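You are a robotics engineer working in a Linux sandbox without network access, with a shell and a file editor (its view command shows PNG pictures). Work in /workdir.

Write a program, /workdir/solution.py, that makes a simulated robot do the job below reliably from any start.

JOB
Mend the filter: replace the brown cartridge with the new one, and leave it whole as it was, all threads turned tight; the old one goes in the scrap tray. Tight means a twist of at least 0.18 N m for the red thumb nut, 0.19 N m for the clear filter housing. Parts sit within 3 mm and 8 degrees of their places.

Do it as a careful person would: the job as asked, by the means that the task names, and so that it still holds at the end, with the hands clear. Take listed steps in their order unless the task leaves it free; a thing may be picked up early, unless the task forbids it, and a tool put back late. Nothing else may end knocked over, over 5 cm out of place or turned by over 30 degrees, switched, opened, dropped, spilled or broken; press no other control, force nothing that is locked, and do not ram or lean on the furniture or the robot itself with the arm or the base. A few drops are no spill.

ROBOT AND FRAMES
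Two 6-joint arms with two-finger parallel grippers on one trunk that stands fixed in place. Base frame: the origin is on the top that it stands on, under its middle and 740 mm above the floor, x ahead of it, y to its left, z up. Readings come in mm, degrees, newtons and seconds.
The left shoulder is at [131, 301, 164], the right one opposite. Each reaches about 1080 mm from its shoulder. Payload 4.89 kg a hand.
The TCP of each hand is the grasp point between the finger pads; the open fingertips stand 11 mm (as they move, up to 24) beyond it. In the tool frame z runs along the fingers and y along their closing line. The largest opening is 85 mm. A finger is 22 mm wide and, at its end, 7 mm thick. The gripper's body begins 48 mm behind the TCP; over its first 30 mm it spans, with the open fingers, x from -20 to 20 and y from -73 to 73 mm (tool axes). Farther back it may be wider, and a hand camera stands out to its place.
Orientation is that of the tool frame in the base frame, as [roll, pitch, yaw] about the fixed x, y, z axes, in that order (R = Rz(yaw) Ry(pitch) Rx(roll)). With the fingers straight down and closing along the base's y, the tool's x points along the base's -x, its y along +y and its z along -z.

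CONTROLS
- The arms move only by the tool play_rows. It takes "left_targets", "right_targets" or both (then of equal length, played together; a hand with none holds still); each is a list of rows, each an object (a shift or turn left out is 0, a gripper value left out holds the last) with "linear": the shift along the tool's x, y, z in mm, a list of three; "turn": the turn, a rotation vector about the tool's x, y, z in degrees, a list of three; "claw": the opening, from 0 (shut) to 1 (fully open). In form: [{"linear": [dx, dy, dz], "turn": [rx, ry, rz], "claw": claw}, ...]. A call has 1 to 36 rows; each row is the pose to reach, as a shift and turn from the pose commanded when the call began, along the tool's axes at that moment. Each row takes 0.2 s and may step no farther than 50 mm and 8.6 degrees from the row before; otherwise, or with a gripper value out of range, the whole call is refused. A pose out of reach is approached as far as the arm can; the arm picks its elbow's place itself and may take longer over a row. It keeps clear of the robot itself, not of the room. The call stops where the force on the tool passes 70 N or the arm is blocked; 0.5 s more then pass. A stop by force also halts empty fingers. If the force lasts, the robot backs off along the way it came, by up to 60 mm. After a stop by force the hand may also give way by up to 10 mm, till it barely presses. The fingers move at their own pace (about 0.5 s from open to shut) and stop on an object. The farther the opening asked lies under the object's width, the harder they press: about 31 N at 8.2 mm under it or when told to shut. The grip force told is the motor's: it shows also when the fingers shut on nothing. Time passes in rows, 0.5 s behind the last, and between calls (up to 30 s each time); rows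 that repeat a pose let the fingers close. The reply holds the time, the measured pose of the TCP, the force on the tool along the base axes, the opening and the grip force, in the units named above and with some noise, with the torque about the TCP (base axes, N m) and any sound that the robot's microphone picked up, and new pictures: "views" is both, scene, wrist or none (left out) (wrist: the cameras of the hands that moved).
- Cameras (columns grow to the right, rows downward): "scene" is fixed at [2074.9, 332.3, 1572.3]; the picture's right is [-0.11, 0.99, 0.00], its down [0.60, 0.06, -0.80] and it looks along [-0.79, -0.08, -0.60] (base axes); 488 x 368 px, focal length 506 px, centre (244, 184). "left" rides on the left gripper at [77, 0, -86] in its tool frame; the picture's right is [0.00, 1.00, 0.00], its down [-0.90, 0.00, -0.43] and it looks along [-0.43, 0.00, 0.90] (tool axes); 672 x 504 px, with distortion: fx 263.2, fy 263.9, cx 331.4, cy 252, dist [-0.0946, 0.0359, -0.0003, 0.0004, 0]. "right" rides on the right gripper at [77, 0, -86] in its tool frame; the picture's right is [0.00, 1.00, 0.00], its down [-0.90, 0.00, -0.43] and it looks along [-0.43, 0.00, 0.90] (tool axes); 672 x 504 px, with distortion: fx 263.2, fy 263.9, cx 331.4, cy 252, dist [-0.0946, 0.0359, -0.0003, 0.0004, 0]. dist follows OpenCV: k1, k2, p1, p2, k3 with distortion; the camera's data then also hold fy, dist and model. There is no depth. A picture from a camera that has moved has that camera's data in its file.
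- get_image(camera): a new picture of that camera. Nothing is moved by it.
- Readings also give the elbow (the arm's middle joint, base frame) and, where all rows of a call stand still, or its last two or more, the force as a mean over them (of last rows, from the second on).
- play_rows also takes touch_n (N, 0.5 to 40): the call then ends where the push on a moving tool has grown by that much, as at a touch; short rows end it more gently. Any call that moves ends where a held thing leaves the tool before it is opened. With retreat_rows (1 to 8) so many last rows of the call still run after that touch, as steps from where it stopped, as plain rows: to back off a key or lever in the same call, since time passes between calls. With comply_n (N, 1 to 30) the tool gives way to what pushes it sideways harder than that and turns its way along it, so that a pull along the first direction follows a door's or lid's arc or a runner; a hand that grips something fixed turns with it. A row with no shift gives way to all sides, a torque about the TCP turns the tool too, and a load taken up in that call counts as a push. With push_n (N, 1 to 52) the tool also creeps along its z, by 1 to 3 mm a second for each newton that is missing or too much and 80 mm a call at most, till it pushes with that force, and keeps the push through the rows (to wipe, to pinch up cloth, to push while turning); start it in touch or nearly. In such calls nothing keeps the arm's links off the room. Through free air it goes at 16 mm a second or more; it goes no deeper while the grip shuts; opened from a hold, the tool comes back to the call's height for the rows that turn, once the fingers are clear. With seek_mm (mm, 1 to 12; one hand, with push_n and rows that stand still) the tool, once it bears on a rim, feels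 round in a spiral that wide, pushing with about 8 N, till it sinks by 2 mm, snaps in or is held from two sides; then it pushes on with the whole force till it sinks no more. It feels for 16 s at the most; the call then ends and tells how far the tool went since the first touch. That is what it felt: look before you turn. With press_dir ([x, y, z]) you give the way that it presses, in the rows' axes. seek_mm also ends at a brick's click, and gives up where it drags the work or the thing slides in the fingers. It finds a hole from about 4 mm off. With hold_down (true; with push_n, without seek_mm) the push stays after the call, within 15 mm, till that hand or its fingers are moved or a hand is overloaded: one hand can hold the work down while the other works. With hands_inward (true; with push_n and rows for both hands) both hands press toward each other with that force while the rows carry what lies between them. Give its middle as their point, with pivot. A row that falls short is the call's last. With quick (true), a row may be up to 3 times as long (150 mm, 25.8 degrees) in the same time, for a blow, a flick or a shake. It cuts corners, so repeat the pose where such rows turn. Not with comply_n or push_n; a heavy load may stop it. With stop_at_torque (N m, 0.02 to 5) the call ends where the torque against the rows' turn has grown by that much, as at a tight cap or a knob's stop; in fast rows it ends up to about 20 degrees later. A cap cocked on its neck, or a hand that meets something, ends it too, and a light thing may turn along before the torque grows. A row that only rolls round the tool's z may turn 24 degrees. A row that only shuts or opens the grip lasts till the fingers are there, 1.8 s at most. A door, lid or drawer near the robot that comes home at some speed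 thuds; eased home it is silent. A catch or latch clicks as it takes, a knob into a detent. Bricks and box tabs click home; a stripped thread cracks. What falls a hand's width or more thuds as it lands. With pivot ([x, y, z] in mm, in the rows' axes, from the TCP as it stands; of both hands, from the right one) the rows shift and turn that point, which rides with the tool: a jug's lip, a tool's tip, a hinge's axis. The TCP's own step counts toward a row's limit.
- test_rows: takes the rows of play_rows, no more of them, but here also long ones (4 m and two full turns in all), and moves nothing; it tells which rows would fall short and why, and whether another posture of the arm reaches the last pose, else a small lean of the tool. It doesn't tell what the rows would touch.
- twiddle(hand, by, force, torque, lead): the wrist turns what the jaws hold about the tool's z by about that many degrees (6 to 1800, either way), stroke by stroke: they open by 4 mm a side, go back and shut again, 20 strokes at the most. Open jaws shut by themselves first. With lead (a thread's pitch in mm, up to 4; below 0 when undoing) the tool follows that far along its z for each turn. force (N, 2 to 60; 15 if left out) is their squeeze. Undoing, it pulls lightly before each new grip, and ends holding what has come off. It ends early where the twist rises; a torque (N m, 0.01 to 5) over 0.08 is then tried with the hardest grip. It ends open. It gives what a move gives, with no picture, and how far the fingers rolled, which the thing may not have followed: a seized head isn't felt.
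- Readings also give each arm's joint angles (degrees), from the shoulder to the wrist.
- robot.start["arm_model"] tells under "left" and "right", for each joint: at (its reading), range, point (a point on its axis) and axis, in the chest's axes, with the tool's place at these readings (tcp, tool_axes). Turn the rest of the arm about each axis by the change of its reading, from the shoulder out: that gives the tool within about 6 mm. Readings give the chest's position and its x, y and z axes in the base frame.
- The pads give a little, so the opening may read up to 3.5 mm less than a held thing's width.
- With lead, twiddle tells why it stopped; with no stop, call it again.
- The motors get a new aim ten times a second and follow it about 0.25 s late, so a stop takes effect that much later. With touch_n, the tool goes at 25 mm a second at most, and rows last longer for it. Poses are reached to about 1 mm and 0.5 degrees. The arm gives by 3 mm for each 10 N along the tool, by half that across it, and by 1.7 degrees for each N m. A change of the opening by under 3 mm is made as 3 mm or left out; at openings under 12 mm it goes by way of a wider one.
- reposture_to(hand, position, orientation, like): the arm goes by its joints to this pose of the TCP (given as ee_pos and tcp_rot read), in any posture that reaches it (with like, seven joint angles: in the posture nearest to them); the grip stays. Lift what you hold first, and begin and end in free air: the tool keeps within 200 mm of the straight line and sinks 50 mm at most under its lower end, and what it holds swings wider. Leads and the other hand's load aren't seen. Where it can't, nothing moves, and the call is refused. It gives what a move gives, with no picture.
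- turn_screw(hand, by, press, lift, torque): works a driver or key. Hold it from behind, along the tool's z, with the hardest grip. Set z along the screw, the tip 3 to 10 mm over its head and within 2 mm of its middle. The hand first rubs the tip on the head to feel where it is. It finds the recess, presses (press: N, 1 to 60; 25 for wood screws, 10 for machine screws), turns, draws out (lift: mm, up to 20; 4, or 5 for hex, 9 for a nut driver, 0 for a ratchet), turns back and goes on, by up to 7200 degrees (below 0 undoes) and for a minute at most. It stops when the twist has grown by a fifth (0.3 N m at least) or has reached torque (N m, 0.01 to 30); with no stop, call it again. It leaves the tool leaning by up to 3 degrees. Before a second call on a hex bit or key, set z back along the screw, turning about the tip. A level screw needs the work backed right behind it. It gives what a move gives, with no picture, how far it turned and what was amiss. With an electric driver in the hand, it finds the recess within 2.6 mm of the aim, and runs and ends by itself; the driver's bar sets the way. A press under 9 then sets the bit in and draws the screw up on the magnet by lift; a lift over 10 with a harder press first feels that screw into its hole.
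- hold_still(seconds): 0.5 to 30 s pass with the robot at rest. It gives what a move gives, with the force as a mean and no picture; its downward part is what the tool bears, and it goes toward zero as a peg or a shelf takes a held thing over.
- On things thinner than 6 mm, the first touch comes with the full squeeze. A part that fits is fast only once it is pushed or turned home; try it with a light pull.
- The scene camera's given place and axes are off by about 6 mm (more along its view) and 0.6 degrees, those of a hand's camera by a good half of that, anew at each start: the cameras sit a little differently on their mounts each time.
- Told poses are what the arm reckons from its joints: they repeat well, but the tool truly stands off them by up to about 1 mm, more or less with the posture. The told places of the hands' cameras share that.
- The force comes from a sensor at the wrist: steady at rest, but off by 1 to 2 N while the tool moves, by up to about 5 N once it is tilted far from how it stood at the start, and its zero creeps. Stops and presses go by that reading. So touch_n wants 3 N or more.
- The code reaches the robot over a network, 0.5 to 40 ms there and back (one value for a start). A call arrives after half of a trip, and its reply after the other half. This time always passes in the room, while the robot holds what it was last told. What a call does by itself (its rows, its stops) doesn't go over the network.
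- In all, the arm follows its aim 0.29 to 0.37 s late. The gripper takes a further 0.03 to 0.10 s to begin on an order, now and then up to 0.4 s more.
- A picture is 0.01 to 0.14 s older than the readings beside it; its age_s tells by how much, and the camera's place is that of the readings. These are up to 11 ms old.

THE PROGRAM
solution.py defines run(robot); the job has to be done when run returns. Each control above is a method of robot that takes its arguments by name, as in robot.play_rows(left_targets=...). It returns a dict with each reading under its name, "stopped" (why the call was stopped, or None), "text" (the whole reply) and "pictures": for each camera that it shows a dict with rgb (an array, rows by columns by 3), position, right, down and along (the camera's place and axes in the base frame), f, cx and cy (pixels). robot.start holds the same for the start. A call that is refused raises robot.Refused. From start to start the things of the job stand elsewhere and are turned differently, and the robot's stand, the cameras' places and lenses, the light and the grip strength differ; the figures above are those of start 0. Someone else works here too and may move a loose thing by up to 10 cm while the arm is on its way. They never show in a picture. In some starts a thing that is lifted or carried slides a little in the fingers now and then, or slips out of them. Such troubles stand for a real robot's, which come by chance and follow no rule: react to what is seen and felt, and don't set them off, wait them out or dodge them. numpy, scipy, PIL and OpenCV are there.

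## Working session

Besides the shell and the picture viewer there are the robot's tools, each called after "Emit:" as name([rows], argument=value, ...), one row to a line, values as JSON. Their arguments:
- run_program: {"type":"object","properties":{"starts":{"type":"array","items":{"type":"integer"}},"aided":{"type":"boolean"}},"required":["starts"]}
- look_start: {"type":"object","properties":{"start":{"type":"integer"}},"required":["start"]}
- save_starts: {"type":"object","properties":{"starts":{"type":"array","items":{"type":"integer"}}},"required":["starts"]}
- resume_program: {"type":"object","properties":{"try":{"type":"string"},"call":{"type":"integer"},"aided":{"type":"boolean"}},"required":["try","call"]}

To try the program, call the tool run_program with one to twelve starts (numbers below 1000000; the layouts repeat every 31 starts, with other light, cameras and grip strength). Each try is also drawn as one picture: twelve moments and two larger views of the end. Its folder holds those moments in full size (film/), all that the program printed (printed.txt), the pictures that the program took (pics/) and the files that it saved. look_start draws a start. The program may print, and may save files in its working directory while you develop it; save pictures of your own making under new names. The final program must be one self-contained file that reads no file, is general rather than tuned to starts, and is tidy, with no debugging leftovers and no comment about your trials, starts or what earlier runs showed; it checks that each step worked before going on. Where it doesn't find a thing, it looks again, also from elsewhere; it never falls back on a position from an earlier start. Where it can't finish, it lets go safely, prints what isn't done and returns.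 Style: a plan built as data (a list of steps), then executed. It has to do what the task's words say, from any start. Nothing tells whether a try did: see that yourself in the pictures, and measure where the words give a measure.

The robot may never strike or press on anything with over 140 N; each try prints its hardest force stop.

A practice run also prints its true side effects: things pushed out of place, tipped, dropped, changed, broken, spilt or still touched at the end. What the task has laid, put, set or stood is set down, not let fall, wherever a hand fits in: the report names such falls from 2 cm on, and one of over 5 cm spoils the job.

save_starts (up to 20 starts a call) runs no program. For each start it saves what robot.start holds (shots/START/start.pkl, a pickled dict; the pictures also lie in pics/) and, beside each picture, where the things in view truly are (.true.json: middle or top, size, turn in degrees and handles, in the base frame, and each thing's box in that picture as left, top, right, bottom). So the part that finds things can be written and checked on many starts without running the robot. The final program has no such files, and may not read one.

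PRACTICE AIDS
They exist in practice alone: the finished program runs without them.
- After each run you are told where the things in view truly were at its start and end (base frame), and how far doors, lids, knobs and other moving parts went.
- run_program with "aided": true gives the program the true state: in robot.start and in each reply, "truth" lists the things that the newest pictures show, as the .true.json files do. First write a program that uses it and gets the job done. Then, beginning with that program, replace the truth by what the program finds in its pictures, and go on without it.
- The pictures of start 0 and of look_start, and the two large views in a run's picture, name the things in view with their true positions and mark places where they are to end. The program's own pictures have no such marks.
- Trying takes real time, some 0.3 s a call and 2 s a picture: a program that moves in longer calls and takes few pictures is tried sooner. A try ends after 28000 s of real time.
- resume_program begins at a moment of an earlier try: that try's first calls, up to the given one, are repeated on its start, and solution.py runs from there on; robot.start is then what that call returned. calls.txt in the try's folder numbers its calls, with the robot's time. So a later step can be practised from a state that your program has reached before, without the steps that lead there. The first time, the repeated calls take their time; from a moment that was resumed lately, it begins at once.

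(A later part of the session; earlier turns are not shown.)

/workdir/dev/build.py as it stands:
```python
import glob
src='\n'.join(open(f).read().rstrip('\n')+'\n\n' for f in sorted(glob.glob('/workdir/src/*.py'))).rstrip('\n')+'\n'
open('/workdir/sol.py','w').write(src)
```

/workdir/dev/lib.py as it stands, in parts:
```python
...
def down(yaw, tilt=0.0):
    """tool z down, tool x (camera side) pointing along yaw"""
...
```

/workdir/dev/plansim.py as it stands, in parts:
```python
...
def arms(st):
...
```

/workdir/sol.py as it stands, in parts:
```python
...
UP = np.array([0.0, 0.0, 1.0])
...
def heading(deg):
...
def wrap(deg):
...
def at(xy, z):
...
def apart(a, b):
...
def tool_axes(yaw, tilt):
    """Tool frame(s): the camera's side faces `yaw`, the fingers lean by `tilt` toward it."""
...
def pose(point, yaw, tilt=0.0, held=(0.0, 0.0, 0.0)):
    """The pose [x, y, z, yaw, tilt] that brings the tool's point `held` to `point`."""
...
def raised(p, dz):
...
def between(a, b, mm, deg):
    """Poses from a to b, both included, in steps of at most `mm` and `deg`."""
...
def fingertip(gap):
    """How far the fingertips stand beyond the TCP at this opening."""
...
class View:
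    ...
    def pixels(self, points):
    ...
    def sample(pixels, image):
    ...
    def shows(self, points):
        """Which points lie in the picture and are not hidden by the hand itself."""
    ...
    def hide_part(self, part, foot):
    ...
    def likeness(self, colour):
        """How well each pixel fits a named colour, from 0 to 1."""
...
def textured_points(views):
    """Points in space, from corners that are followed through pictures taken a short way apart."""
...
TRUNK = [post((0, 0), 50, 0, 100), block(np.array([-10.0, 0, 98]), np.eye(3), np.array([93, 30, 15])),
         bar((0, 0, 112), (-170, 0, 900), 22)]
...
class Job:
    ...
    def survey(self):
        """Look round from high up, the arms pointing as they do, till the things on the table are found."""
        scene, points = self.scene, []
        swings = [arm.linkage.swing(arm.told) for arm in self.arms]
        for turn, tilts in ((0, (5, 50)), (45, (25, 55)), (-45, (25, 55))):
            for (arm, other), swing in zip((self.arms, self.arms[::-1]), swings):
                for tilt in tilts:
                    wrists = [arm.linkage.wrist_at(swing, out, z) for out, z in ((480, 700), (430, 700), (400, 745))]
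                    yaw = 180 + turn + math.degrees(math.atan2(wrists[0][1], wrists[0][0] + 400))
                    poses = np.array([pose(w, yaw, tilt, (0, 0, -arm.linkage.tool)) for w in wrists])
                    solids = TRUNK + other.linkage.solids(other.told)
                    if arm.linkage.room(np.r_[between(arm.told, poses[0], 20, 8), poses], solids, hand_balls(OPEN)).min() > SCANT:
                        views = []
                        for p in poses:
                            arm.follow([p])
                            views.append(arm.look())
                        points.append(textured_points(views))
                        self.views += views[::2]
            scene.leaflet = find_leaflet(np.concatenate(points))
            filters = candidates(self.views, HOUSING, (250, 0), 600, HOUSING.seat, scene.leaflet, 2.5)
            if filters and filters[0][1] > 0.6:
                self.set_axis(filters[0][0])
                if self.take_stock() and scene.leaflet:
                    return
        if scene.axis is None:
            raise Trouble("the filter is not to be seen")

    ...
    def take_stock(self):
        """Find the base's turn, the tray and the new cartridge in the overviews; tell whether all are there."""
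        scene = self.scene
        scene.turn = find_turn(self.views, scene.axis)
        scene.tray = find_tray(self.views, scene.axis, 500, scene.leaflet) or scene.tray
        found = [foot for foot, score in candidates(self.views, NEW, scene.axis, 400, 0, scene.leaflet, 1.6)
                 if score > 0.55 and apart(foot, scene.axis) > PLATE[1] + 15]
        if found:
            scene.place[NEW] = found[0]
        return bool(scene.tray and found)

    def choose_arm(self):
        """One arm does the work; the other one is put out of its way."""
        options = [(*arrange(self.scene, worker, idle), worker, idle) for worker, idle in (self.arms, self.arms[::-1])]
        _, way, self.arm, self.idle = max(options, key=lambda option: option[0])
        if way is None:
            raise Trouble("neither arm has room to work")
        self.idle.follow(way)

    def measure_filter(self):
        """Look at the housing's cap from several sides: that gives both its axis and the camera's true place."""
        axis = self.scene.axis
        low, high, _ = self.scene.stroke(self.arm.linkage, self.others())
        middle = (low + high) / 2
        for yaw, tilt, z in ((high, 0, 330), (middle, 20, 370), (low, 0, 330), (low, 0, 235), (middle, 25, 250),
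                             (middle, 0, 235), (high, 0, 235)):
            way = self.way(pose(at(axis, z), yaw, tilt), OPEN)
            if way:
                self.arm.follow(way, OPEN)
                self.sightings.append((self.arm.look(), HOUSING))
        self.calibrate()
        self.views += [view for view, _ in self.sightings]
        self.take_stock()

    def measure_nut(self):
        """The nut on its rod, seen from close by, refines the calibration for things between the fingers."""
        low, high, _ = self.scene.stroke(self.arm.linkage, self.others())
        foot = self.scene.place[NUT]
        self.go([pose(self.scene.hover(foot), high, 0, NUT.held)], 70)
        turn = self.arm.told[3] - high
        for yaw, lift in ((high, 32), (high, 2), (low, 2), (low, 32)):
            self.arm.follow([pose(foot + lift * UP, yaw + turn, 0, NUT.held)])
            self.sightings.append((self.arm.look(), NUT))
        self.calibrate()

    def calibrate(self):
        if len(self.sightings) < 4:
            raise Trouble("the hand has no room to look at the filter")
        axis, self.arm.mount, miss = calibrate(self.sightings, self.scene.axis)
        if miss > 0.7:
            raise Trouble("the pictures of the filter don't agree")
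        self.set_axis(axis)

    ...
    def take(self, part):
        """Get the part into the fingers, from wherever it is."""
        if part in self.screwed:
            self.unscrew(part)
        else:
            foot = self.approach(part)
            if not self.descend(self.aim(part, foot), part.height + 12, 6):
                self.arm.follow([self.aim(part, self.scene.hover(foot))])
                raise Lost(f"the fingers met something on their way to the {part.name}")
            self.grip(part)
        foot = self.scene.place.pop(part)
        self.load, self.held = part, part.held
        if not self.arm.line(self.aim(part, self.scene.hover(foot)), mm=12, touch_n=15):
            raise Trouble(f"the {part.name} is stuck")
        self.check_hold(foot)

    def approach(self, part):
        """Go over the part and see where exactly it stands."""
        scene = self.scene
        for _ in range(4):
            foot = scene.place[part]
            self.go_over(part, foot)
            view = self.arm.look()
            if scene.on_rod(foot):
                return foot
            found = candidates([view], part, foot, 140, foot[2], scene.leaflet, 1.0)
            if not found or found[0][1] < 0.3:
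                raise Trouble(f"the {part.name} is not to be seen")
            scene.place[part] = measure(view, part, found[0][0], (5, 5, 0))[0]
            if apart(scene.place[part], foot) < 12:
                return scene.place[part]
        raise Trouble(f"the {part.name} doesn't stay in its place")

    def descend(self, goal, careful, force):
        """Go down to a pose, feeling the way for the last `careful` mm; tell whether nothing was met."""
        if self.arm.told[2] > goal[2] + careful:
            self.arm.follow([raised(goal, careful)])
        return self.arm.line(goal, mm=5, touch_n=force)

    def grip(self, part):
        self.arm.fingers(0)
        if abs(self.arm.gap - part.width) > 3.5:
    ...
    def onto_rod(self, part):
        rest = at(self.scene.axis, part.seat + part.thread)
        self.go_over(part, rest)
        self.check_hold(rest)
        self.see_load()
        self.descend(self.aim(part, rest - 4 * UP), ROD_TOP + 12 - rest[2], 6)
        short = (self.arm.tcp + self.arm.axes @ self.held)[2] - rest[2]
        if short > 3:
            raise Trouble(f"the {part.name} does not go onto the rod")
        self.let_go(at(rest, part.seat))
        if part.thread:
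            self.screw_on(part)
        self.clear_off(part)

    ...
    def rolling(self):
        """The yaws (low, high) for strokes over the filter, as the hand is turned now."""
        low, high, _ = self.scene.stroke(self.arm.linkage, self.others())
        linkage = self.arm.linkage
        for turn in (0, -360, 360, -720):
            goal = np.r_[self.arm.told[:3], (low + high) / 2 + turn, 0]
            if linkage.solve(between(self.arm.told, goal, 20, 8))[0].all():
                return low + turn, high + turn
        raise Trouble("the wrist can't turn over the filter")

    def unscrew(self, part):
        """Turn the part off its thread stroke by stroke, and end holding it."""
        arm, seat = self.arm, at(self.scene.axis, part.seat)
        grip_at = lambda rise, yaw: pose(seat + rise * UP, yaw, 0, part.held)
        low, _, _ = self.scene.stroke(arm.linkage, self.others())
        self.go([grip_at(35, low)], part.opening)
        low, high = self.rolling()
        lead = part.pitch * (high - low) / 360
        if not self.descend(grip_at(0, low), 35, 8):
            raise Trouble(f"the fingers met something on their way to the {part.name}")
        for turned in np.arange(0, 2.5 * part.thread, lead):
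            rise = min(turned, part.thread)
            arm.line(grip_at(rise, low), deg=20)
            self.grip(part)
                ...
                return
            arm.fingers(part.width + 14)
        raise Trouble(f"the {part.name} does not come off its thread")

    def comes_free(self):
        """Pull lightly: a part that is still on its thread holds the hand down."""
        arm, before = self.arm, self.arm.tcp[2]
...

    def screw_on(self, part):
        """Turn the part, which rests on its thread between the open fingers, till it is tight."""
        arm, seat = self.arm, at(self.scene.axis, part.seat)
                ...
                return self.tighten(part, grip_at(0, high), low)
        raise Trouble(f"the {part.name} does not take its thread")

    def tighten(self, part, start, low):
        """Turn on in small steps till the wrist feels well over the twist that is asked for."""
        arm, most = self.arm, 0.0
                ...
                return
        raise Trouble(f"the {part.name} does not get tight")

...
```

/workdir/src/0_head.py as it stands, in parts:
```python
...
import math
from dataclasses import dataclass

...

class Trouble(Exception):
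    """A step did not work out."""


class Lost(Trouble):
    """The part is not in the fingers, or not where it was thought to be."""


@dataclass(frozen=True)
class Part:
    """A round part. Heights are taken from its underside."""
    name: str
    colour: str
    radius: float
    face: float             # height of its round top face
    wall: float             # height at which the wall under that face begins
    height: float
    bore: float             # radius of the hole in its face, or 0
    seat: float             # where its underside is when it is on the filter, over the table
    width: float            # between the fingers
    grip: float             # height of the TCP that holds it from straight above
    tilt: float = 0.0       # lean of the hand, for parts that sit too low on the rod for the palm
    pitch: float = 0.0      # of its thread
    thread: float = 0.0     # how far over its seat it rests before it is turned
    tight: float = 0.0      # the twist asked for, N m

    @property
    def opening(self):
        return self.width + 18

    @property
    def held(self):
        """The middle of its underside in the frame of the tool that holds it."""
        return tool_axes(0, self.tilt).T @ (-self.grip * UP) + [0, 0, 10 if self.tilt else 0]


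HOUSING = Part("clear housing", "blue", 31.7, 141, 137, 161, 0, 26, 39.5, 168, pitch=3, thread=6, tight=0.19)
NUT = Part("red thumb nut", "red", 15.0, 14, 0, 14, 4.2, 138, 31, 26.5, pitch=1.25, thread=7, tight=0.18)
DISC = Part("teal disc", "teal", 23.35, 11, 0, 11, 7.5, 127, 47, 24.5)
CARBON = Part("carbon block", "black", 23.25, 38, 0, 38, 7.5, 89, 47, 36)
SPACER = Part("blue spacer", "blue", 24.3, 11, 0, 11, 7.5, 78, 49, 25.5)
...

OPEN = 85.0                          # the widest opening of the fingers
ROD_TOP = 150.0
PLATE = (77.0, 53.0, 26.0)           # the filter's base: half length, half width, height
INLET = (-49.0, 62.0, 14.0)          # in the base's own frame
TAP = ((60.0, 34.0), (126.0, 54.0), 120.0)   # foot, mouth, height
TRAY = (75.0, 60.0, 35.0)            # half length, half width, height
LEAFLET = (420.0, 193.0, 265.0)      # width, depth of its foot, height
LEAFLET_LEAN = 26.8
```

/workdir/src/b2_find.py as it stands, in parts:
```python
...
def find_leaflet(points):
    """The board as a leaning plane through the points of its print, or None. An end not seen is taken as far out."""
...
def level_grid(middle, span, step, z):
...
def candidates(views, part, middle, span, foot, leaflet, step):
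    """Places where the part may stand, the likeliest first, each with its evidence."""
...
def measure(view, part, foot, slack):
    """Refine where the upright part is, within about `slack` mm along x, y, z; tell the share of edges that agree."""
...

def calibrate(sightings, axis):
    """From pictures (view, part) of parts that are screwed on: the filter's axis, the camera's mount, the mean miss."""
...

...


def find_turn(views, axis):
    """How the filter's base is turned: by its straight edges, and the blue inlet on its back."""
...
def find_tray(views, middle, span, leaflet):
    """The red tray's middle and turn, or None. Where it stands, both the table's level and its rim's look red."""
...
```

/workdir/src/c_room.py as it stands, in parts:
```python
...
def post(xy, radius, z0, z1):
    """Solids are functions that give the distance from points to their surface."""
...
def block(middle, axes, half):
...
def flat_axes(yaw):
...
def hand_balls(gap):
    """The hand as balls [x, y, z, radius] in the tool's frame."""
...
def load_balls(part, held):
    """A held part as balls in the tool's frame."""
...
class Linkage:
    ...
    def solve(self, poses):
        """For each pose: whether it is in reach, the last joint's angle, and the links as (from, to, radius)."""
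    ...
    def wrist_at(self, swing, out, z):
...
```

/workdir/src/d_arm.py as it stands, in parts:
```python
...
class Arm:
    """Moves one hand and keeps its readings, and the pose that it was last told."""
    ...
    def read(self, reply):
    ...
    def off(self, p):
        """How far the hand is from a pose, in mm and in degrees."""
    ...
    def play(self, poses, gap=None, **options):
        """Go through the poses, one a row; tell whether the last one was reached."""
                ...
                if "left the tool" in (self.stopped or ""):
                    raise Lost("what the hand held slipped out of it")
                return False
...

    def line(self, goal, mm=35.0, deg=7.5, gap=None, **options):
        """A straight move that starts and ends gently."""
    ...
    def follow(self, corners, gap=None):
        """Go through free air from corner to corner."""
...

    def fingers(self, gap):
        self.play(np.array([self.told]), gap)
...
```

View /workdir/dev/z.png

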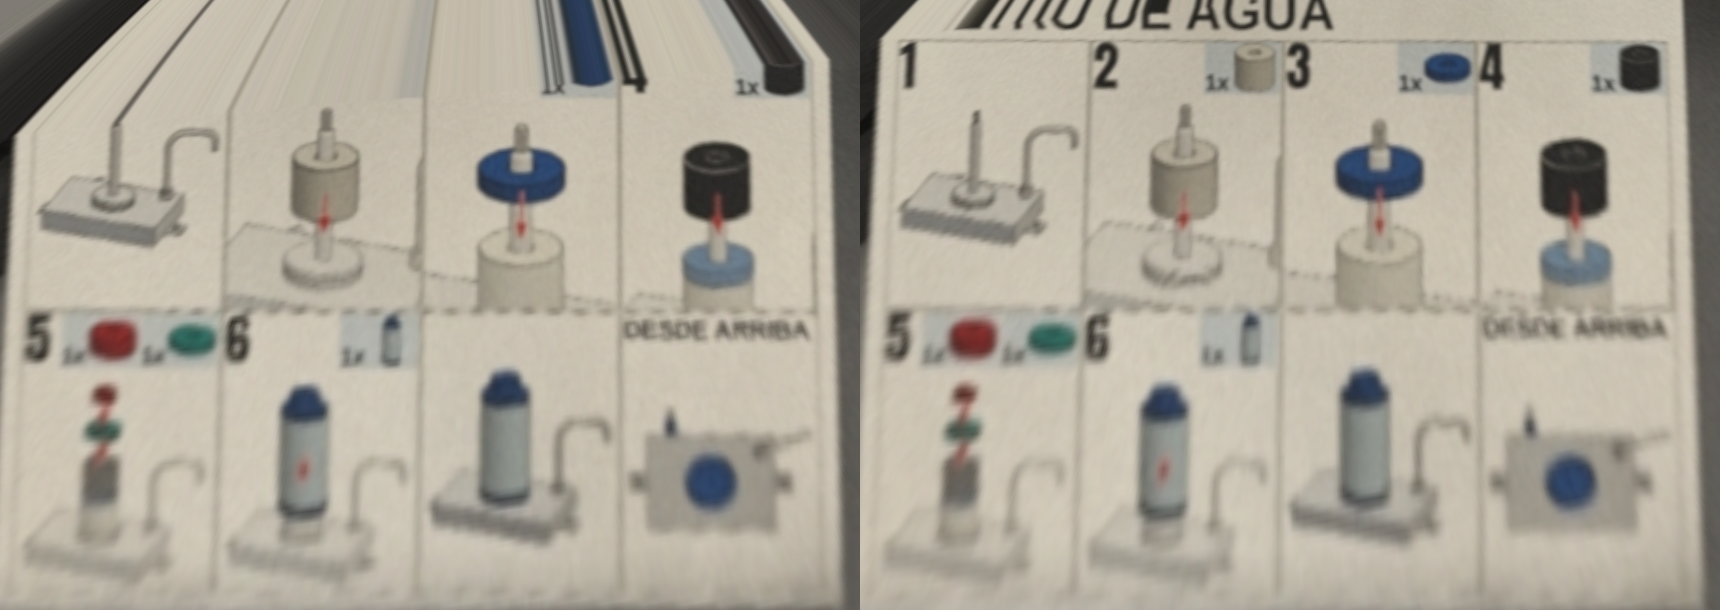

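```bash
cd /workdir && cp -r src /tmp/src_old && python3 - <<'E'
import re
def sub(f,a,b,n=1):
    s=open(f).read(); assert s.count(a)>=1,(f,a); open(f,'w').write(s.replace(a,b) if n==0 else s.replace(a,b,n))
f='src/0_head.py'
s=open(f).read()
a=s.index('class Trouble'); b=s.index('OPEN = 85.0')
s=s[:a]+'''class Trouble(Exception):
    """A step did not work out."""


@dataclass(frozen=True)
class Part:
    """A round part and a way to grip it. Heights are taken from its underside."""
    name: str
    colour: str
    radius: float
    face: float             # height of its round top face
    wall: float             # height at which the wall under that face begins
    height: float
    bore: float             # radius of the hole in its face, or 0
    seat: float             # where its underside is when it is on the filter, over the table
    width: float            # between the fingers
    grip: float             # height of the point on its axis that the fingers aim at
    depth: float = 0.0      # how far beyond the TCP that point lies
    tilt: float = 0.0       # lean of the hand, for parts that sit too low on the rod for the palm
    slack: float = 18.0     # how much wider than the part the fingers open
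    lift: float = 70.0      # how high it is lifted off the table before it is carried
    pitch: float = 0.0      # of its thread
    thread: float = 0.0     # how far over its seat it rests before it is turned
    tight: float = 0.0      # the twist asked for, N m

    @property
    def opening(self):
        return self.width + self.slack

    @property
    def held(self):
        """The middle of its underside in the frame of the tool that holds it."""
        return tool_axes(0, self.tilt).T @ (-self.grip * UP) + [0, 0, self.depth]

    def odd_grips(self):
        """Grips by its upper end with the fingertips, for places where the usual one has no room."""
        for tilt in (0, 8, -8, 16, -16, 25, -25, 40):
            grip = max(self.height - 6, 9 + abs(tilt) / 5)
            if grip <= self.height:
                yield replace(self, grip=grip, depth=fingertip(self.width) - 7, tilt=tilt, slack=10, lift=22)


HOUSING = Part("clear housing", "blue", 31.7, 141, 137, 161, 0, 26, 39.5, 168, pitch=3, thread=6, tight=0.19)
NUT = Part("red thumb nut", "red", 15.0, 14, 0, 14, 4.2, 138, 31, 26.5, pitch=1.25, thread=7, tight=0.18)
DISC = Part("teal disc", "teal", 23.35, 11, 0, 11, 7.5, 127, 47, 24.5)
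CARBON = Part("carbon block", "black", 23.25, 38, 0, 38, 7.5, 89, 47, 36)
SPACER = Part("blue spacer", "blue", 24.3, 11, 0, 11, 7.5, 78, 49, 25.5)
OLD = Part("brown cartridge", "brown", 23.4, 40, 0, 40, 7.5, 38, 47, 28, depth=10, tilt=30)
NEW = Part("new cartridge", "white", 23.4, 40, 0, 40, 7.5, 38, 47, 28, depth=10, tilt=30)

'''+s[b:]
s=s.replace('from dataclasses import dataclass','from dataclasses import dataclass, replace')
s=s.replace('TRAY = (75.0, 60.0, 35.0)            # half length, half width, height\n','TRAY = (75.0, 60.0, 35.0)            # half length, half width, height\nTRAY_FLOOR = 4.0\n')
open(f,'w').write(s)
sub('src/d_arm.py','raise Lost("what the hand held slipped out of it")','raise Trouble("what the hand held slipped out of it")')
sub('src/d_arm.py','''    def fingers(self, gap):''','''    def descend(self, goal, careful, force):
        """Go straight down to a pose, feeling the way for the last `careful` mm; tell whether nothing was met."""
        height = min(self.told[2] - goal[2], careful)
        self.follow([raised(goal, height)])
        heights = np.r_[np.arange(height - 5, 14, -5), np.linspace(min(height, 12), 0, 6)]
        return self.play(np.array([raised(goal, h) for h in heights]), touch_n=force)

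    def fingers(self, gap):''')
E
cat > src/e_scene.py <<'E'
# --------------------------------------------------------------------------- the table, and where there is room

YAWS = np.arange(0.0, 360.0, 10.0)
AMPLE, SCANT = 30.0, 6.0             # room that is enough, and the least that a move through free air may have


class Scene:
    """What is known of the things on the table."""

    def __init__(self):
        self.leaflet = self.axis = self.turn = self.tray = None
        self.place = {}              # of each part that is not in the hand: the middle of its underside

    def on_rod(self, foot):
        return apart(foot, self.axis) < 12

    def in_tray(self, foot):
        return bool(self.tray) and block(self.tray[0], flat_axes(self.tray[1]), TRAY)(at(foot, 0)) < 0

    def level(self, foot):
        """The height of what a part would stand on there."""
        if block(self.axis, flat_axes(self.turn), PLATE)(at(foot, 0)) < 0:
            return PLATE[2]
        return TRAY_FLOOR if self.in_tray(foot) else 0.0

    # ----- keeping track

    def spy(self, view, part, middle, span):
        """Look for a loose part round `middle` and note its place; tell whether it was seen."""
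        taken = [self.axis] + [foot for other, foot in self.place.items() if other is not part]
        for level in (0, PLATE[2]):
            for foot, score in candidates([view], part, middle, span, level, self.leaflet, 1.0 if span < 150 else 1.4):
                if score > 0.3 and abs(self.level(foot) - level) < 10 and all(apart(foot, t) > 30 for t in taken):
                    foot, agree = measure(view, part, at(foot, self.level(foot)), (5, 5, 0))
                    if agree > 0.3:
                        self.place[part] = foot
                        return True
        return False

    def spy_rod(self, view, part):
        """Look for the part on the rod and note its height there; tell whether it was seen."""
        foot, agree = measure_roughly(view, part, at(self.axis, part.seat + part.thread / 2))
        if agree < 0.3 or apart(foot, self.axis) > 4 or colour_fit(view, part, foot) < 0.5:
            return False
        self.place[part] = at(self.axis, foot[2])
        return True

    def spy_tray(self, view, middle, span):
        tray = find_tray([view], middle, span, self.leaflet)
        self.tray = tray or self.tray
        return bool(tray)

    # ----- room

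    def solids(self, but=None, stack=True):
        """All that is in the way, but for what stands right at the place `but`, with or without the filter's parts."""
        solids = TRUNK + (self.leaflet.solids() if self.leaflet else [])
        other = lambda foot: but is None or apart(foot, but) > 12
        if self.turn is not None:
            axes = flat_axes(self.turn)
            foot, mouth = (self.axis + axes @ at(p, TAP[2] / 2) for p in TAP[:2])
            lean = math.degrees(math.atan2(mouth[1] - foot[1], mouth[0] - foot[0]))
            solids += [block((foot + mouth) / 2, flat_axes(lean), [apart(foot, mouth) / 2 + 7, 7, TAP[2] / 2])]
            if other(self.axis):
                solids += [block(self.axis, axes, PLATE), block(self.axis, axes, [PLATE[0] + 18, 12, 6]),
                           post(self.axis + axes @ INLET, 22, 0, 22), post(self.axis, 7, 0, ROD_TOP)]
        if self.tray:
            middle, axes = self.tray[0], flat_axes(self.tray[1])
            for s in (-1, 1):
                solids += [block(middle + s * (TRAY[0] - 2) * axes[:, 0], axes, [2, TRAY[1], TRAY[2]]),
                           block(middle + s * (TRAY[1] - 2) * axes[:, 1], axes, [TRAY[0], 2, TRAY[2]])]
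        return solids + [standing(part, foot) for part, foot in self.place.items()
                         if other(foot) and (stack or not self.on_rod(foot))]

    def hover(self, part, foot):
        """The place over `foot` to which the part is lifted before it is carried off."""
        return at(foot, ROD_TOP + 20 if self.on_rod(foot) else self.level(foot) + part.lift)

    def rooms(self, linkage, solids, part, foot):
        """For each of YAWS, the room that the hand has on its way down to a part at `foot`."""
        feet = np.linspace(foot, self.hover(part, foot), 5)
        poses = np.array([pose(f, yaw, part.tilt, part.held) for yaw in YAWS for f in feet])
        return linkage.room(poses, solids, hand_balls(part.opening)).reshape(len(YAWS), -1).min(1)

    def grip_for(self, linkage, solids, part, foot):
        """The part with its usual grip or, if it is hemmed in, with the grip that has most room."""
        room = lambda grip: self.rooms(linkage, solids, grip, foot).max()
        return part if self.on_rod(foot) or room(part) > SCANT else max([part, *part.odd_grips()], key=room)

    def stroke(self, linkage, others):
        """The yaws (low, high) between which the hand can roll over the filter, and its room there."""
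        solids = self.solids(self.axis) + others
        rooms = np.minimum(*(self.rooms(linkage, solids, p, at(self.axis, p.seat)) for p in (HOUSING, NUT)))
        for count in (18, 15, 12, 9, 6):
            least = np.min([np.roll(rooms, -k) for k in range(count + 1)], 0)
            beside = np.minimum(np.roll(least, 2), np.roll(least, -2))
            first = np.argmax(np.minimum(least, 60) + 0.2 * beside.clip(0, 60))
            if least[first] > min(0.7 * AMPLE, rooms.max() - 3):
                break
        return YAWS[first], YAWS[first] + 10 * count, least[first]

    def duties(self, linkage, others):
        """Yield the grip, the place and the rooms for all that the hand may still have to reach."""
        places = [(part, at(self.axis, part.seat)) for part in (NEW, SPACER)]
        places += [(part, foot) for part, foot in self.place.items() if not self.on_rod(foot) and part is not OLD]
        for part, foot in places + ([(OLD, at(self.tray[0], TRAY_FLOOR))] if self.tray else []):
            solids = self.solids(foot, False) + others
            grip = self.grip_for(linkage, solids, part, foot)
            yield grip, foot, self.rooms(linkage, solids, grip, foot)

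    def spot(self, linkage, others, part, shunned):
        """A bare place near the filter for the part to wait, which leaves room for all the other work."""
        duties, solids = list(self.duties(linkage, others)), self.solids() + others
        grid = level_grid(self.axis, 280, 20, 0).reshape(-1, 3)
        far, free = np.hypot(*(grid - self.axis)[:, :2].T), bareness(solids, grid) - part.radius
        usable = (far < 270) & (far > (165 if part is HOUSING else 100)) & (free > 25)
        best = (-np.inf, None)
        for i in sorted(np.flatnonzero(usable), key=lambda i: far[i] - 2 * min(free[i], 60)):
            if self.in_tray(grid[i]) or any(apart(grid[i], p) < 50 for p in shunned):
                continue
            score = min(roomiest(self.rooms(linkage, solids, part, grid[i])), AMPLE)
            for grip, foot, rooms in duties:
                if score > best[0] and apart(foot, grid[i]) < 300:
                    after = roomiest(np.minimum(rooms, self.rooms(linkage, [standing(part, grid[i])], grip, foot)))
                    score = min(score, after if after < roomiest(rooms) - 1 else AMPLE)
            best = max(best, (score, grid[i]), key=lambda b: b[0])
            if score >= AMPLE:
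                break
        if best[0] < SCANT:
            raise Trouble(f"there is no room to set the {part.name} down")
        return best[1]


def standing(part, foot):
    return post(foot, part.radius + 1, foot[2], foot[2] + part.height)


def bareness(solids, feet):
    """How far the nearest solid is from places on the table."""
    return np.min([solid(feet + z * UP) for solid in solids for z in (4, 30, 100)], 0)


def roomiest(rooms):
    """The best room that holds for three neighbouring yaws."""
    return np.min([np.roll(rooms, k) for k in (-1, 0, 1)], 0).max()


def route(linkage, start, goal, solids, balls):
    """The corners of a short way with room, or None. The goal's yaw may be changed by a full turn."""
    ends = linkage.room(np.array([start, goal]), solids, balls)
    if ends[1] < -3:
        return None
    turn, dice = wrap(goal[3] - start[3]), np.random.default_rng(0)
    plain, detours = [], []
    for end in (np.r_[goal[:3], start[3] + t, goal[4]] for t in (turn, turn - math.copysign(360, turn))):
        plain.append([end])
        for lift in (0, 50, 100, 170, 250):
            a, b = (raised(p, max(start[2], end[2]) + lift - p[2]) for p in (start, end))
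            plain.append([a, b, end])
            for _ in range(20):
                corner = a + dice.uniform(0, 1, 2)[[0, 0, 0, 1, 1]] * (b - a) + np.r_[dice.normal(0, 110, 2), 0, 0, 0]
                sidestep = np.r_[dice.normal(0, 25, 2), 0, 0, 0]
                detours += [[a, corner, b, end], [a, corner, end], [corner, b, end],
                            [a + sidestep, b, end], [a, b + sidestep, end]]
    length = lambda way: np.linalg.norm(np.diff([start, *way], axis=0) * [1, 1, 1, 3, 3], axis=1).sum()
    best = (SCANT, None)
    for way in sorted(plain + detours, key=lambda way: length(way) + 150 * (not any(way is w for w in plain))):
        way = [b for a, b in zip([start] + way, way) if np.abs(b - a).max() > 1 or b is way[-1]]
        poses = np.concatenate([between(a, b, 12, 8) for a, b in zip([start] + way, way)])
        if linkage.solve(poses)[0].all():
            rooms = linkage.room(poses, solids, balls)
            near_ends = np.minimum(*(room - 2 + np.linalg.norm(poses[:, :3] - p[:3], axis=1) / 12
                                     for p, room in zip((start, goal), ends)))
            least = rooms[rooms < near_ends].min(initial=AMPLE)
            if least >= 0.8 * AMPLE:
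                return way
            best = max(best, (least, way), key=lambda b: b[0])
    return best[1]


def arrange(scene, worker, idle):
    """How well the worker can do the job, and the way on which the idle arm then gets out of its road."""
    linkage, solids = idle.linkage, scene.solids() + worker.linkage.solids(worker.told)
    duties = list(scene.duties(worker.linkage, []))
    swing, best = linkage.swing(idle.told), (-np.inf, None)

    def folded(aim):
        yaw = idle.told[3] + wrap(swing + 180 - idle.told[3]) + aim - swing
        return pose(linkage.wrist_at(aim, 300, 850), yaw, 0, (0, 0, -linkage.tool))

    for outward in range(-30, 151, 30) if scene.leaflet else (-linkage.sense * swing,):
        way = [folded(aim) for aim in np.linspace(swing, -linkage.sense * outward, 5)]
        own = linkage.room(np.r_[between(idle.told, way[0], 20, 8), way], solids, hand_balls(OPEN))
        if own.min() < min(AMPLE / 2, own[0] - 4):
            continue
        others = linkage.solids(way[-1])
        low, high, room = scene.stroke(worker.linkage, others)
        rooms = [room] + [np.minimum(r, scene.rooms(worker.linkage, others, p, foot)).max() for p, foot, r in duties]
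        score = (high - low) / 30 - abs(outward - 70) / 50 - 40 * np.exp(-np.maximum(rooms, -60) / 15).sum()
        best = max(best, (score, way), key=lambda b: b[0])
    return best
E
cat > src/f_job.py <<'E'
# --------------------------------------------------------------------------- the work

class Job:
    def __init__(self, robot):
        self.arms = [Arm(robot, side) for side in ("left", "right")]
        self.arm = self.idle = None
        self.scene = Scene()
        self.views = []              # overviews of the table
        self.sightings = []          # close pictures of the screwed-on parts, for the camera's calibration
        self.part = None             # the part that is being dealt with
        self.grip = self.held = None     # how it is taken, and the middle of its underside in the tool's frame
        self.loaded = False
        self.mishaps = []            # the hand's poses at which something went wrong in this step

    # ----- getting about

    def others(self):
        return self.idle.linkage.solids(self.idle.told)

    def foot(self):
        """Where the underside of the part in the fingers is, or would be."""
        return self.arm.tcp + self.arm.axes @ self.held

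    def aim(self, foot):
        """The pose, turned as the hand is, that has the part in the fingers at `foot`."""
        return pose(foot, self.arm.told[3], self.grip.tilt, self.held)

    def go(self, goals, gap=None):
        """Take the hand to the first of these poses that can be reached; tell whether there was one."""
        arm = self.arm
        balls = hand_balls(gap or arm.gap)
        if self.loaded:
            balls = np.r_[balls, load_balls(self.grip, self.held)]
        for goal in goals:
            way = route(arm.linkage, arm.told, goal, self.scene.solids() + self.others(), balls)
            if way:
                arm.follow(way, gap)
                return True
        return False

    def rooms(self, foot):
        """For each of YAWS, the room that the hand has on its way down to `foot`."""
        return self.scene.rooms(self.arm.linkage, self.scene.solids(foot) + self.others(), self.grip, foot)

    def go_over(self, foot):
        """Bring the hand over `foot`, turned so that it has room to go down."""
        linkage, hover, rooms = self.arm.linkage, self.scene.hover(self.grip, foot), self.rooms(foot)
        poses = np.array([pose(hover, yaw, self.grip.tilt, self.held) for yaw in YAWS])
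        merit = np.min([rooms, np.roll(rooms, 1) + 8, np.roll(rooms, -1) + 8, np.full(len(YAWS), 1.3 * AMPLE)], 0)
        merit -= np.abs(linkage.solve(poses)[1] - linkage.solve(self.arm.told[None])[1]) / 40
        for mishap in self.mishaps:
            merit -= 15 * (apart(mishap, foot) < 40) * (np.abs(wrap(YAWS - mishap[3])) < 35)
        goals = [poses[i] for i in np.argsort(-merit) if rooms[i] > min(SCANT, max(rooms.max() - 2, -3))]
        if not self.go(goals[:5], None if self.loaded else self.grip.opening):
            raise Trouble(f"the hand has no free way with the {self.part.name}")

    def free_below(self, foot):
        """Tell whether the hand, turned as it is, still has about as much room to go down as it could have."""
        rooms = self.rooms(foot)
        return rooms[round(self.arm.told[3] / 10) % len(YAWS)] > min(SCANT, rooms.max()) - 4

    def rise(self):
        """Take the hand straight up till what is in the fingers is clear; tell whether nothing held it back."""
        top = self.scene.hover(self.grip, self.foot())[2]
        return any(self.arm.line(raised(self.arm.told, max(top - self.foot()[2], 0)), mm=12, touch_n=15)
                   for _ in range(2))

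    # ----- getting to know the table

    def survey(self):
        """Look round from high up, the arms pointing as they do, till the things on the table are found."""
        scene, points = self.scene, []
        swings = [arm.linkage.swing(arm.told) for arm in self.arms]
        for turn, tilts in ((0, (5, 50)), (45, (25, 55)), (-45, (25, 55))):
            for (arm, other), swing in zip((self.arms, self.arms[::-1]), swings):
                for tilt in tilts:
                    wrists = [arm.linkage.wrist_at(swing, out, z) for out, z in ((480, 700), (430, 700), (400, 745))]
                    yaw = 180 + turn + math.degrees(math.atan2(wrists[0][1], wrists[0][0] + 400))
                    poses = np.array([pose(w, yaw, tilt, (0, 0, -arm.linkage.tool)) for w in wrists])
                    way, solids = np.r_[between(arm.told, poses[0], 20, 8), poses], other.linkage.solids(other.told)
                    if arm.linkage.room(way, TRUNK + solids, hand_balls(OPEN)).min() > SCANT:
                        views = []
                        for p in poses:
                            arm.follow([p])
                            views.append(arm.look())
                        points += list(textured_points(views))
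                        self.views += views[::2]
            scene.leaflet = find_leaflet(np.reshape(points, (-1, 3)))
            filters = self.views and candidates(self.views, HOUSING, (250, 0), 600, HOUSING.seat, scene.leaflet, 2.5)
            if filters and filters[0][1] > 0.6:
                self.set_axis(filters[0][0])
                if self.take_stock() and scene.leaflet:
                    return
        if scene.axis is None:
            raise Trouble("the filter is not to be seen")

    def set_axis(self, axis):
        scene = self.scene
        mounted = [part for part, foot in scene.place.items() if scene.on_rod(foot)]
        scene.axis = at(axis, 0)
        for part in mounted or (HOUSING, NUT, DISC, CARBON, SPACER, OLD):
            scene.place[part] = at(axis, part.seat)

    def take_stock(self):
        """Find the base's turn, the tray and the new cartridge in the overviews; tell whether all are there."""
        scene = self.scene
        scene.turn = find_turn(self.views, scene.axis)
        scene.tray = find_tray(self.views, scene.axis, 500, scene.leaflet) or scene.tray
        found = [foot for foot, score in candidates(self.views, NEW, scene.axis, 400, 0, scene.leaflet, 1.6)
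                 if score > 0.55 and apart(foot, scene.axis) > PLATE[1] + 15]
        if found:
            scene.place[NEW] = found[0]
        return bool(scene.tray and found)

    def choose_arm(self):
        """One arm does the work; the other one is put out of its way."""
        options = [(*arrange(self.scene, worker, idle), worker, idle) for worker, idle in (self.arms, self.arms[::-1])]
        _, way, self.arm, self.idle = max(options, key=lambda option: option[0])
        if way is None:
            raise Trouble("neither arm has room to work")
        self.idle.follow(way)

    def measure_filter(self):
        """Look at the housing's cap from several sides: that gives both its axis and the camera's true place."""
        scene = self.scene
        low, high, _ = scene.stroke(self.arm.linkage, self.others())
        middle = (low + high) / 2
        self.sightings = []
        self.calibrate(HOUSING, ((high, 0, 330), (middle, 20, 370), (low, 0, 330), (low, 0, 235), (middle, 25, 250),
                                 (middle, 0, 235), (high, 0, 235)))
        self.views += [view for view, _ in self.sightings]
        self.take_stock()
        if NEW not in scene.place:
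            self.search(NEW, scene.axis)
        if not scene.tray:
            self.search_tray(scene.axis)

    def measure_nut(self):
        """The nut on its rod, seen from close by, refines the calibration for things between the fingers."""
        low, high, _ = self.scene.stroke(self.arm.linkage, self.others())
        self.calibrate(NUT, ((high, 0, 200), (high, 0, 180), (low, 0, 180), (low, 0, 200)))

    def calibrate(self, part, outlooks):
        """Picture the part from poses (yaw, tilt, height) over the filter, and fit axis and camera to all sightings."""
        sightings = list(self.sightings)
        for yaw, tilt, z in outlooks:
            if self.go([pose(at(self.scene.axis, z + 8 * len(self.mishaps)), yaw, tilt)], 70):
                sightings.append((self.arm.look(), part))
        if len(sightings) < 4:
            raise Trouble("the hand has no room to look at the filter")
        axis, mount, miss = calibrate(sightings, self.scene.axis)
        if miss > 0.7:
            raise Trouble("the pictures of the filter don't agree")
        self.arm.mount, self.sightings = mount, sightings
        self.set_axis(axis)

    # ----- keeping track

    def look(self):
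        """Take a picture, and note from it how the load sits in the fingers and where the loose things near by are."""
        scene, view = self.scene, self.arm.look()
        if self.loaded:
            self.check_hold()
            foot, _ = measure_roughly(view, self.part, self.foot())
            self.held = (foot - view.tcp) @ view.tool
            view.hide_part(self.part, foot)
        if scene.tray and apart(scene.tray[0], view.tcp) < 220 and view.shows(scene.tray[0][None])[0]:
            scene.spy_tray(view, scene.tray[0], 120)
        for part, foot in list(scene.place.items()):
            if part is not self.part and not scene.on_rod(foot) and apart(foot, view.tcp) < 200:
                scene.spy(view, part, foot, 115)
        return view

    def look_about(self, middle):
        """Yield pictures of the table round a place: first from right over it, then from farther out."""
        tilt, gap = (self.grip.tilt, None) if self.loaded else (15, OPEN)
        for out, z in ((0, 260), (160, 320), (320, 380)):
            for bearing in self.arm.told[3] + np.arange(0, 360, 72):
                point = at(middle + out * heading(bearing), z)
                if self.go([pose(point, bearing + turn, tilt) for turn in ((0, 90, -90, 180) if out else (0,))], gap):
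                    yield self.look()

    def search(self, part, middle):
        scene = self.scene
        if not any((apart(middle, scene.axis) < 50 and scene.spy_rod(view, part)) or scene.spy(view, part, view.tcp, 260)
                   for view in self.look_about(middle)):
            raise Trouble(f"the {part.name} is not to be seen")

    def search_tray(self, middle):
        if not any(self.scene.spy_tray(view, view.tcp, 300) for view in self.look_about(middle)):
            raise Trouble("the scrap tray is not to be seen")

    # ----- taking

    def move(self, part, put):
        """Take a part with its usual grip and put it somewhere. One that is held otherwise is first set aside."""
        self.part = part
        for _ in range(3):
            if self.loaded:
                self.aside()
            self.take()
            if self.grip is part:
                return put(self)
        raise Trouble(f"the {part.name} can't be taken the right way")

    def take(self):
        part, scene = self.part, self.scene
        if part.thread and scene.on_rod(scene.place[part]):
            self.unscrew()
        else:
            self.reach_down(self.approach())
            self.close()
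        foot, self.loaded = scene.place.pop(part), True
        if not self.rise():
            self.arm.descend(self.aim(foot), ROD_TOP, 6)
            self.let_go(foot)
            raise Trouble(f"the {part.name} is stuck")
        self.check_hold()

    def approach(self):
        """Go over the part and see where exactly it stands."""
        part, scene = self.part, self.scene
        for _ in range(4):
            foot = scene.place[part]
            self.grip = scene.grip_for(self.arm.linkage, scene.solids(foot) + self.others(), part, foot)
            self.held = self.grip.held
            self.go_over(foot)
            if scene.on_rod(foot):
                return foot
            if not scene.spy(self.look(), part, foot, 115):
                raise Trouble(f"the {part.name} is not where it was")
            if apart(scene.place[part], foot) < 10 and self.free_below(scene.place[part]):
                return scene.place[part]
        raise Trouble(f"the {part.name} doesn't stay in its place")

    def reach_down(self, foot):
        if not self.arm.descend(self.aim(foot), min(self.part.height, 40) + 12, 6):
            raise Trouble(f"the fingers met something on their way to the {self.part.name}")

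    def close(self):
        self.arm.fingers(0)
        if not self.holds():
            raise Trouble(f"the fingers did not close on the {self.part.name}")

    def holds(self):
        return abs(self.arm.gap - self.part.width) < 3.5

    def check_hold(self):
        if not self.holds():
            raise Trouble(f"the {self.part.name} slipped out of the fingers")

    # ----- putting

    def let_go(self, foot):
        self.arm.fingers(self.grip.opening)
        self.scene.place[self.part], self.loaded = foot, False

    def lower(self, foot, careful, force):
        """Lower the load toward `foot` till it bears on something; tell how far short of `foot` that is."""
        self.arm.descend(self.aim(foot - 7 * UP), careful + 7, force)
        self.check_hold()
        if abs(self.foot()[2] - foot[2]) > 2:
            self.look()
        return self.foot()[2] - foot[2]

    def set_down(self, foot):
        if abs(self.lower(foot, 45, 4)) > 5:
            raise Trouble(f"the {self.part.name} did not come to stand")
        self.let_go(at(self.foot(), foot[2]))
        self.rise()
        if not self.scene.spy(self.look(), self.part, foot, 115):
            raise Trouble(f"the {self.part.name} does not stand where it was put")

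    def aside(self):
        scene, part = self.scene, self.part
        foot = scene.spot(self.arm.linkage, self.others(), part, self.mishaps)
        self.grip = replace(self.grip, lift=part.lift)
        self.go_over(foot)
        self.look()
        if bareness(scene.solids(), foot) < part.radius + 8 or not self.free_below(foot):
            raise Trouble(f"the place for the {part.name} is no longer free")
        self.set_down(foot)

    def into_tray(self):
        scene = self.scene
        for _ in range(4):
            foot = at(scene.tray[0], TRAY_FLOOR)
            self.go_over(foot)
            if not scene.spy_tray(self.look(), foot, 130):
                self.search_tray(foot)
            elif apart(scene.tray[0], foot) < 12 and self.free_below(foot):
                self.set_down(foot)
                if scene.in_tray(scene.place[self.part]):
                    return
                break
        raise Trouble(f"the {self.part.name} did not get into the tray")

    def onto_rod(self):
        part, scene = self.part, self.scene
        rest = at(scene.axis, part.seat + part.thread)
        self.go_over(rest)
        self.look()
        short = self.lower(rest, ROD_TOP + 8 - rest[2], 6)
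        for _ in range(3):
            if short < 2.5:
                break
            self.arm.play(np.array([self.arm.told] * 3), push_n=8, seek_mm=3, press_dir=(-UP @ self.arm.axes).tolist())
            short = self.lower(at(self.foot(), rest[2]), ROD_TOP, 6)
        if abs(short) > 3.5:
            raise Trouble(f"the {part.name} does not go onto the rod")
        self.let_go(rest)
        if part.thread:
            self.screw_on()
        if not scene.spy_rod(self.arm.look(), part) or abs(scene.place[part][2] - part.seat) > 3:
            raise Trouble(f"the {part.name} does not sit in its place")
        self.rise()

    # ----- threads

    def on_thread(self, rise, yaw):
        """The pose that grips the part when it is `rise` over its seat."""
        return pose(at(self.scene.axis, self.part.seat + rise), yaw, 0, self.part.held)

    def rolling(self):
        """The yaws (low, high) for strokes over the filter, as the hand is turned now."""
        linkage = self.arm.linkage
        low, high, _ = self.scene.stroke(linkage, self.others())
        for turn in 360 * (round((self.arm.told[3] - (low + high) / 2) / 360) + np.array([0, -1, 1])):
            goal = np.r_[self.arm.told[:3], (low + high) / 2 + turn, 0]
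            if linkage.solve(between(self.arm.told, goal, 20, 8))[0].all():
                return low + turn, high + turn
        raise Trouble("the wrist can't turn over the filter")

    def unscrew(self):
        """Turn the part off its thread stroke by stroke, and end holding it."""
        arm, part, foot = self.arm, self.part, self.scene.place[self.part]
        self.grip, self.held = part, part.held
        first = foot[2] - part.seat
        if not self.go([self.on_thread(first + 35, self.scene.stroke(arm.linkage, self.others())[0])], part.opening):
            raise Trouble(f"the hand has no free way to the {part.name}")
        low, high = self.rolling()
        lead = part.pitch * (high - low) / 360
        self.reach_down(foot)
        for turned in np.arange(first, 2.5 * part.thread, lead):
            rise = min(turned, part.thread)
            arm.line(self.on_thread(rise, low), deg=20)
            self.close()
            arm.line(self.on_thread(rise + lead + 0.5, high), deg=12)
            if turned + lead > part.thread - 1 and self.comes_free():
                return
            arm.fingers(part.width + 14)
        raise Trouble(f"the {part.name} does not come off its thread")

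    def comes_free(self):
        """Pull lightly: a part that is still on its thread holds the hand down."""
        arm, before = self.arm, self.arm.tcp[2]
        arm.play(np.array([raised(arm.told, 3)] * 3))
        return arm.tcp[2] - before > 1.5 and arm.line(raised(arm.told, 8), mm=2, touch_n=6)

    def screw_on(self):
        """Turn the part, which rests on its thread between the open fingers, till it is tight."""
        arm, part = self.arm, self.part
        low, high = self.rolling()
        lead, rise = part.pitch * (high - low) / 360, part.thread
        for _ in range(math.ceil(1.5 * part.thread / lead) + 2):
            arm.line(self.on_thread(max(rise, 0), high), deg=20)
            self.close()
            before = arm.tcp[2]
            arm.line(self.on_thread(max(rise, 0) - lead - 0.7, low), deg=12 if rise > lead + 1 or part is NUT else 6,
                     stop_at_torque=0.1)
            rise, stiff = rise - before + arm.tcp[2], arm.stopped
            arm.fingers(part.width + 14)
            if stiff and rise < part.thread / 2:
                return self.tighten(low, high)
        raise Trouble(f"the {part.name} does not take its thread")

    def tighten(self, low, high):
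        """Turn on in small steps till the wrist feels well over the twist that is asked for."""
        arm, part, most = self.arm, self.part, 0.0
        for _ in range(4):
            arm.line(self.on_thread(0, high), deg=20)
            arm.rest()
            zero = arm.twist
            self.close()
            while arm.told[3] > low and most < part.tight + 0.11:
                arm.play(np.array([arm.told - [0, 0, 0, 3 if part is HOUSING else 5, 0]] * 2))
                most = max(most, arm.twist - zero)
            arm.fingers(part.width + 14)
            if most > part.tight + 0.06:
                return
        raise Trouble(f"the {part.name} does not get tight")

    # ----- mishaps, and the end

    def get_clear(self):
        """Note a part that is gone from the fingers, open them unless they carry one, and take the hand up."""
        if self.loaded and not self.holds():
            self.let_go(at(self.foot(), self.scene.level(self.foot())))
        elif not self.loaded:
            self.arm.fingers(max(self.grip.opening, self.arm.gap + 8))
        self.rise()

    def recover(self):
        """After a mishap, get clear and find out where the part is."""
        self.mishaps.append((self.arm or self.arms[0]).told.copy())
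        if self.part and self.grip:
            self.get_clear()
            if not self.loaded:
                self.search(self.part, self.scene.place[self.part])

    def perform(self, step, arguments):
        """Carry out one step of the plan; after a mishap, sort things out and try again."""
        self.part, self.grip, self.mishaps = None, None, []
        for attempt in range(ATTEMPTS):
            try:
                if attempt:
                    self.recover()
                return step(self, *arguments)
            except Trouble as trouble:
                print(f"Trouble: {trouble}.")
        raise Trouble(f"it did not work in {ATTEMPTS} attempts")

    def withdraw(self):
        self.go([raised(self.arm.told, up) for up in (120, 80, 40)], OPEN)

    def give_up(self):
        """Set down what the hand carries, and take the hand away."""
        for action in (self.get_clear, self.aside, self.withdraw) if self.grip else ():
            try:
                if self.loaded or action != self.aside:
                    action()
            except (Trouble, self.arm.robot.Refused) as trouble:
                print(f"Trouble: {trouble}.")
E
cat > src/g_plan.py <<'E'
# --------------------------------------------------------------------------- the plan

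ATTEMPTS = 6
PLAN = [
    ("look round", Job.survey),
    ("choose the working arm", Job.choose_arm),
    ("measure the filter", Job.measure_filter),
    ("unscrew the housing and set it aside", Job.move, HOUSING, Job.aside),
    ("measure the nut", Job.measure_nut),
    ("unscrew the nut and set it aside", Job.move, NUT, Job.aside),
    ("set the disc aside", Job.move, DISC, Job.aside),
    ("set the carbon block aside", Job.move, CARBON, Job.aside),
    ("set the spacer aside", Job.move, SPACER, Job.aside),
    ("put the brown cartridge in the scrap tray", Job.move, OLD, Job.into_tray),
    ("put the new cartridge on", Job.move, NEW, Job.onto_rod),
    ("put the spacer back", Job.move, SPACER, Job.onto_rod),
    ("put the carbon block back", Job.move, CARBON, Job.onto_rod),
    ("put the disc back", Job.move, DISC, Job.onto_rod),
    ("screw the nut on tight", Job.move, NUT, Job.onto_rod),
    ("screw the housing on tight", Job.move, HOUSING, Job.onto_rod),
    ("take the hand away", Job.withdraw),
]


def run(robot):
    job = Job(robot)
    for number, (name, step, *arguments) in enumerate(PLAN):
        try:
            job.perform(step, arguments)
        except (Trouble, robot.Refused) as trouble:
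            print(f"Stopped: {trouble}.")
            job.give_up()
            print("Not done:", "; ".join(entry[0] for entry in PLAN[number:]) + ".")
            return
        print("Done:", name)
E
python3 - <<'E'
f='/workdir/src/b2_find.py'; s=open(f).read()
s=s.replace('''def calibrate(sightings, axis):''','''def measure_roughly(view, part, foot):
    """As measure, for a part that may be up to about a centimetre from `foot`."""
    best = measure(view, part, foot, (3, 3, 3))
    for shift in np.r_[6 * np.eye(3), -6 * np.eye(3)]:
        other = measure(view, part, foot + shift, (3, 3, 3))
        best = other if other[1] > best[1] + 0.1 else best
    return measure(view, part, best[0], (3, 3, 3))


def colour_fit(view, part, foot):
    """How well what the picture shows of the part's face fits its colour, from 0 to 1."""
    points = np.array([foot + part.face * UP + 0.8 * part.radius * heading(a) for a in range(0, 360, 10)])
    shown = view.shows(points)
    return (view.sample(view.pixels(points), view.likeness(part.colour)) * shown).sum() / max(shown.sum(), 1)


def calibrate(sightings, axis):''')
open(f,'w').write(s)
E
python3 dev/build.py && python3 -c "import sol" && nproc && free -g | head -2
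```

```text
2
               total        used        free      shared  buff/cache   available
Mem:               3           0           3           0           0           3
```

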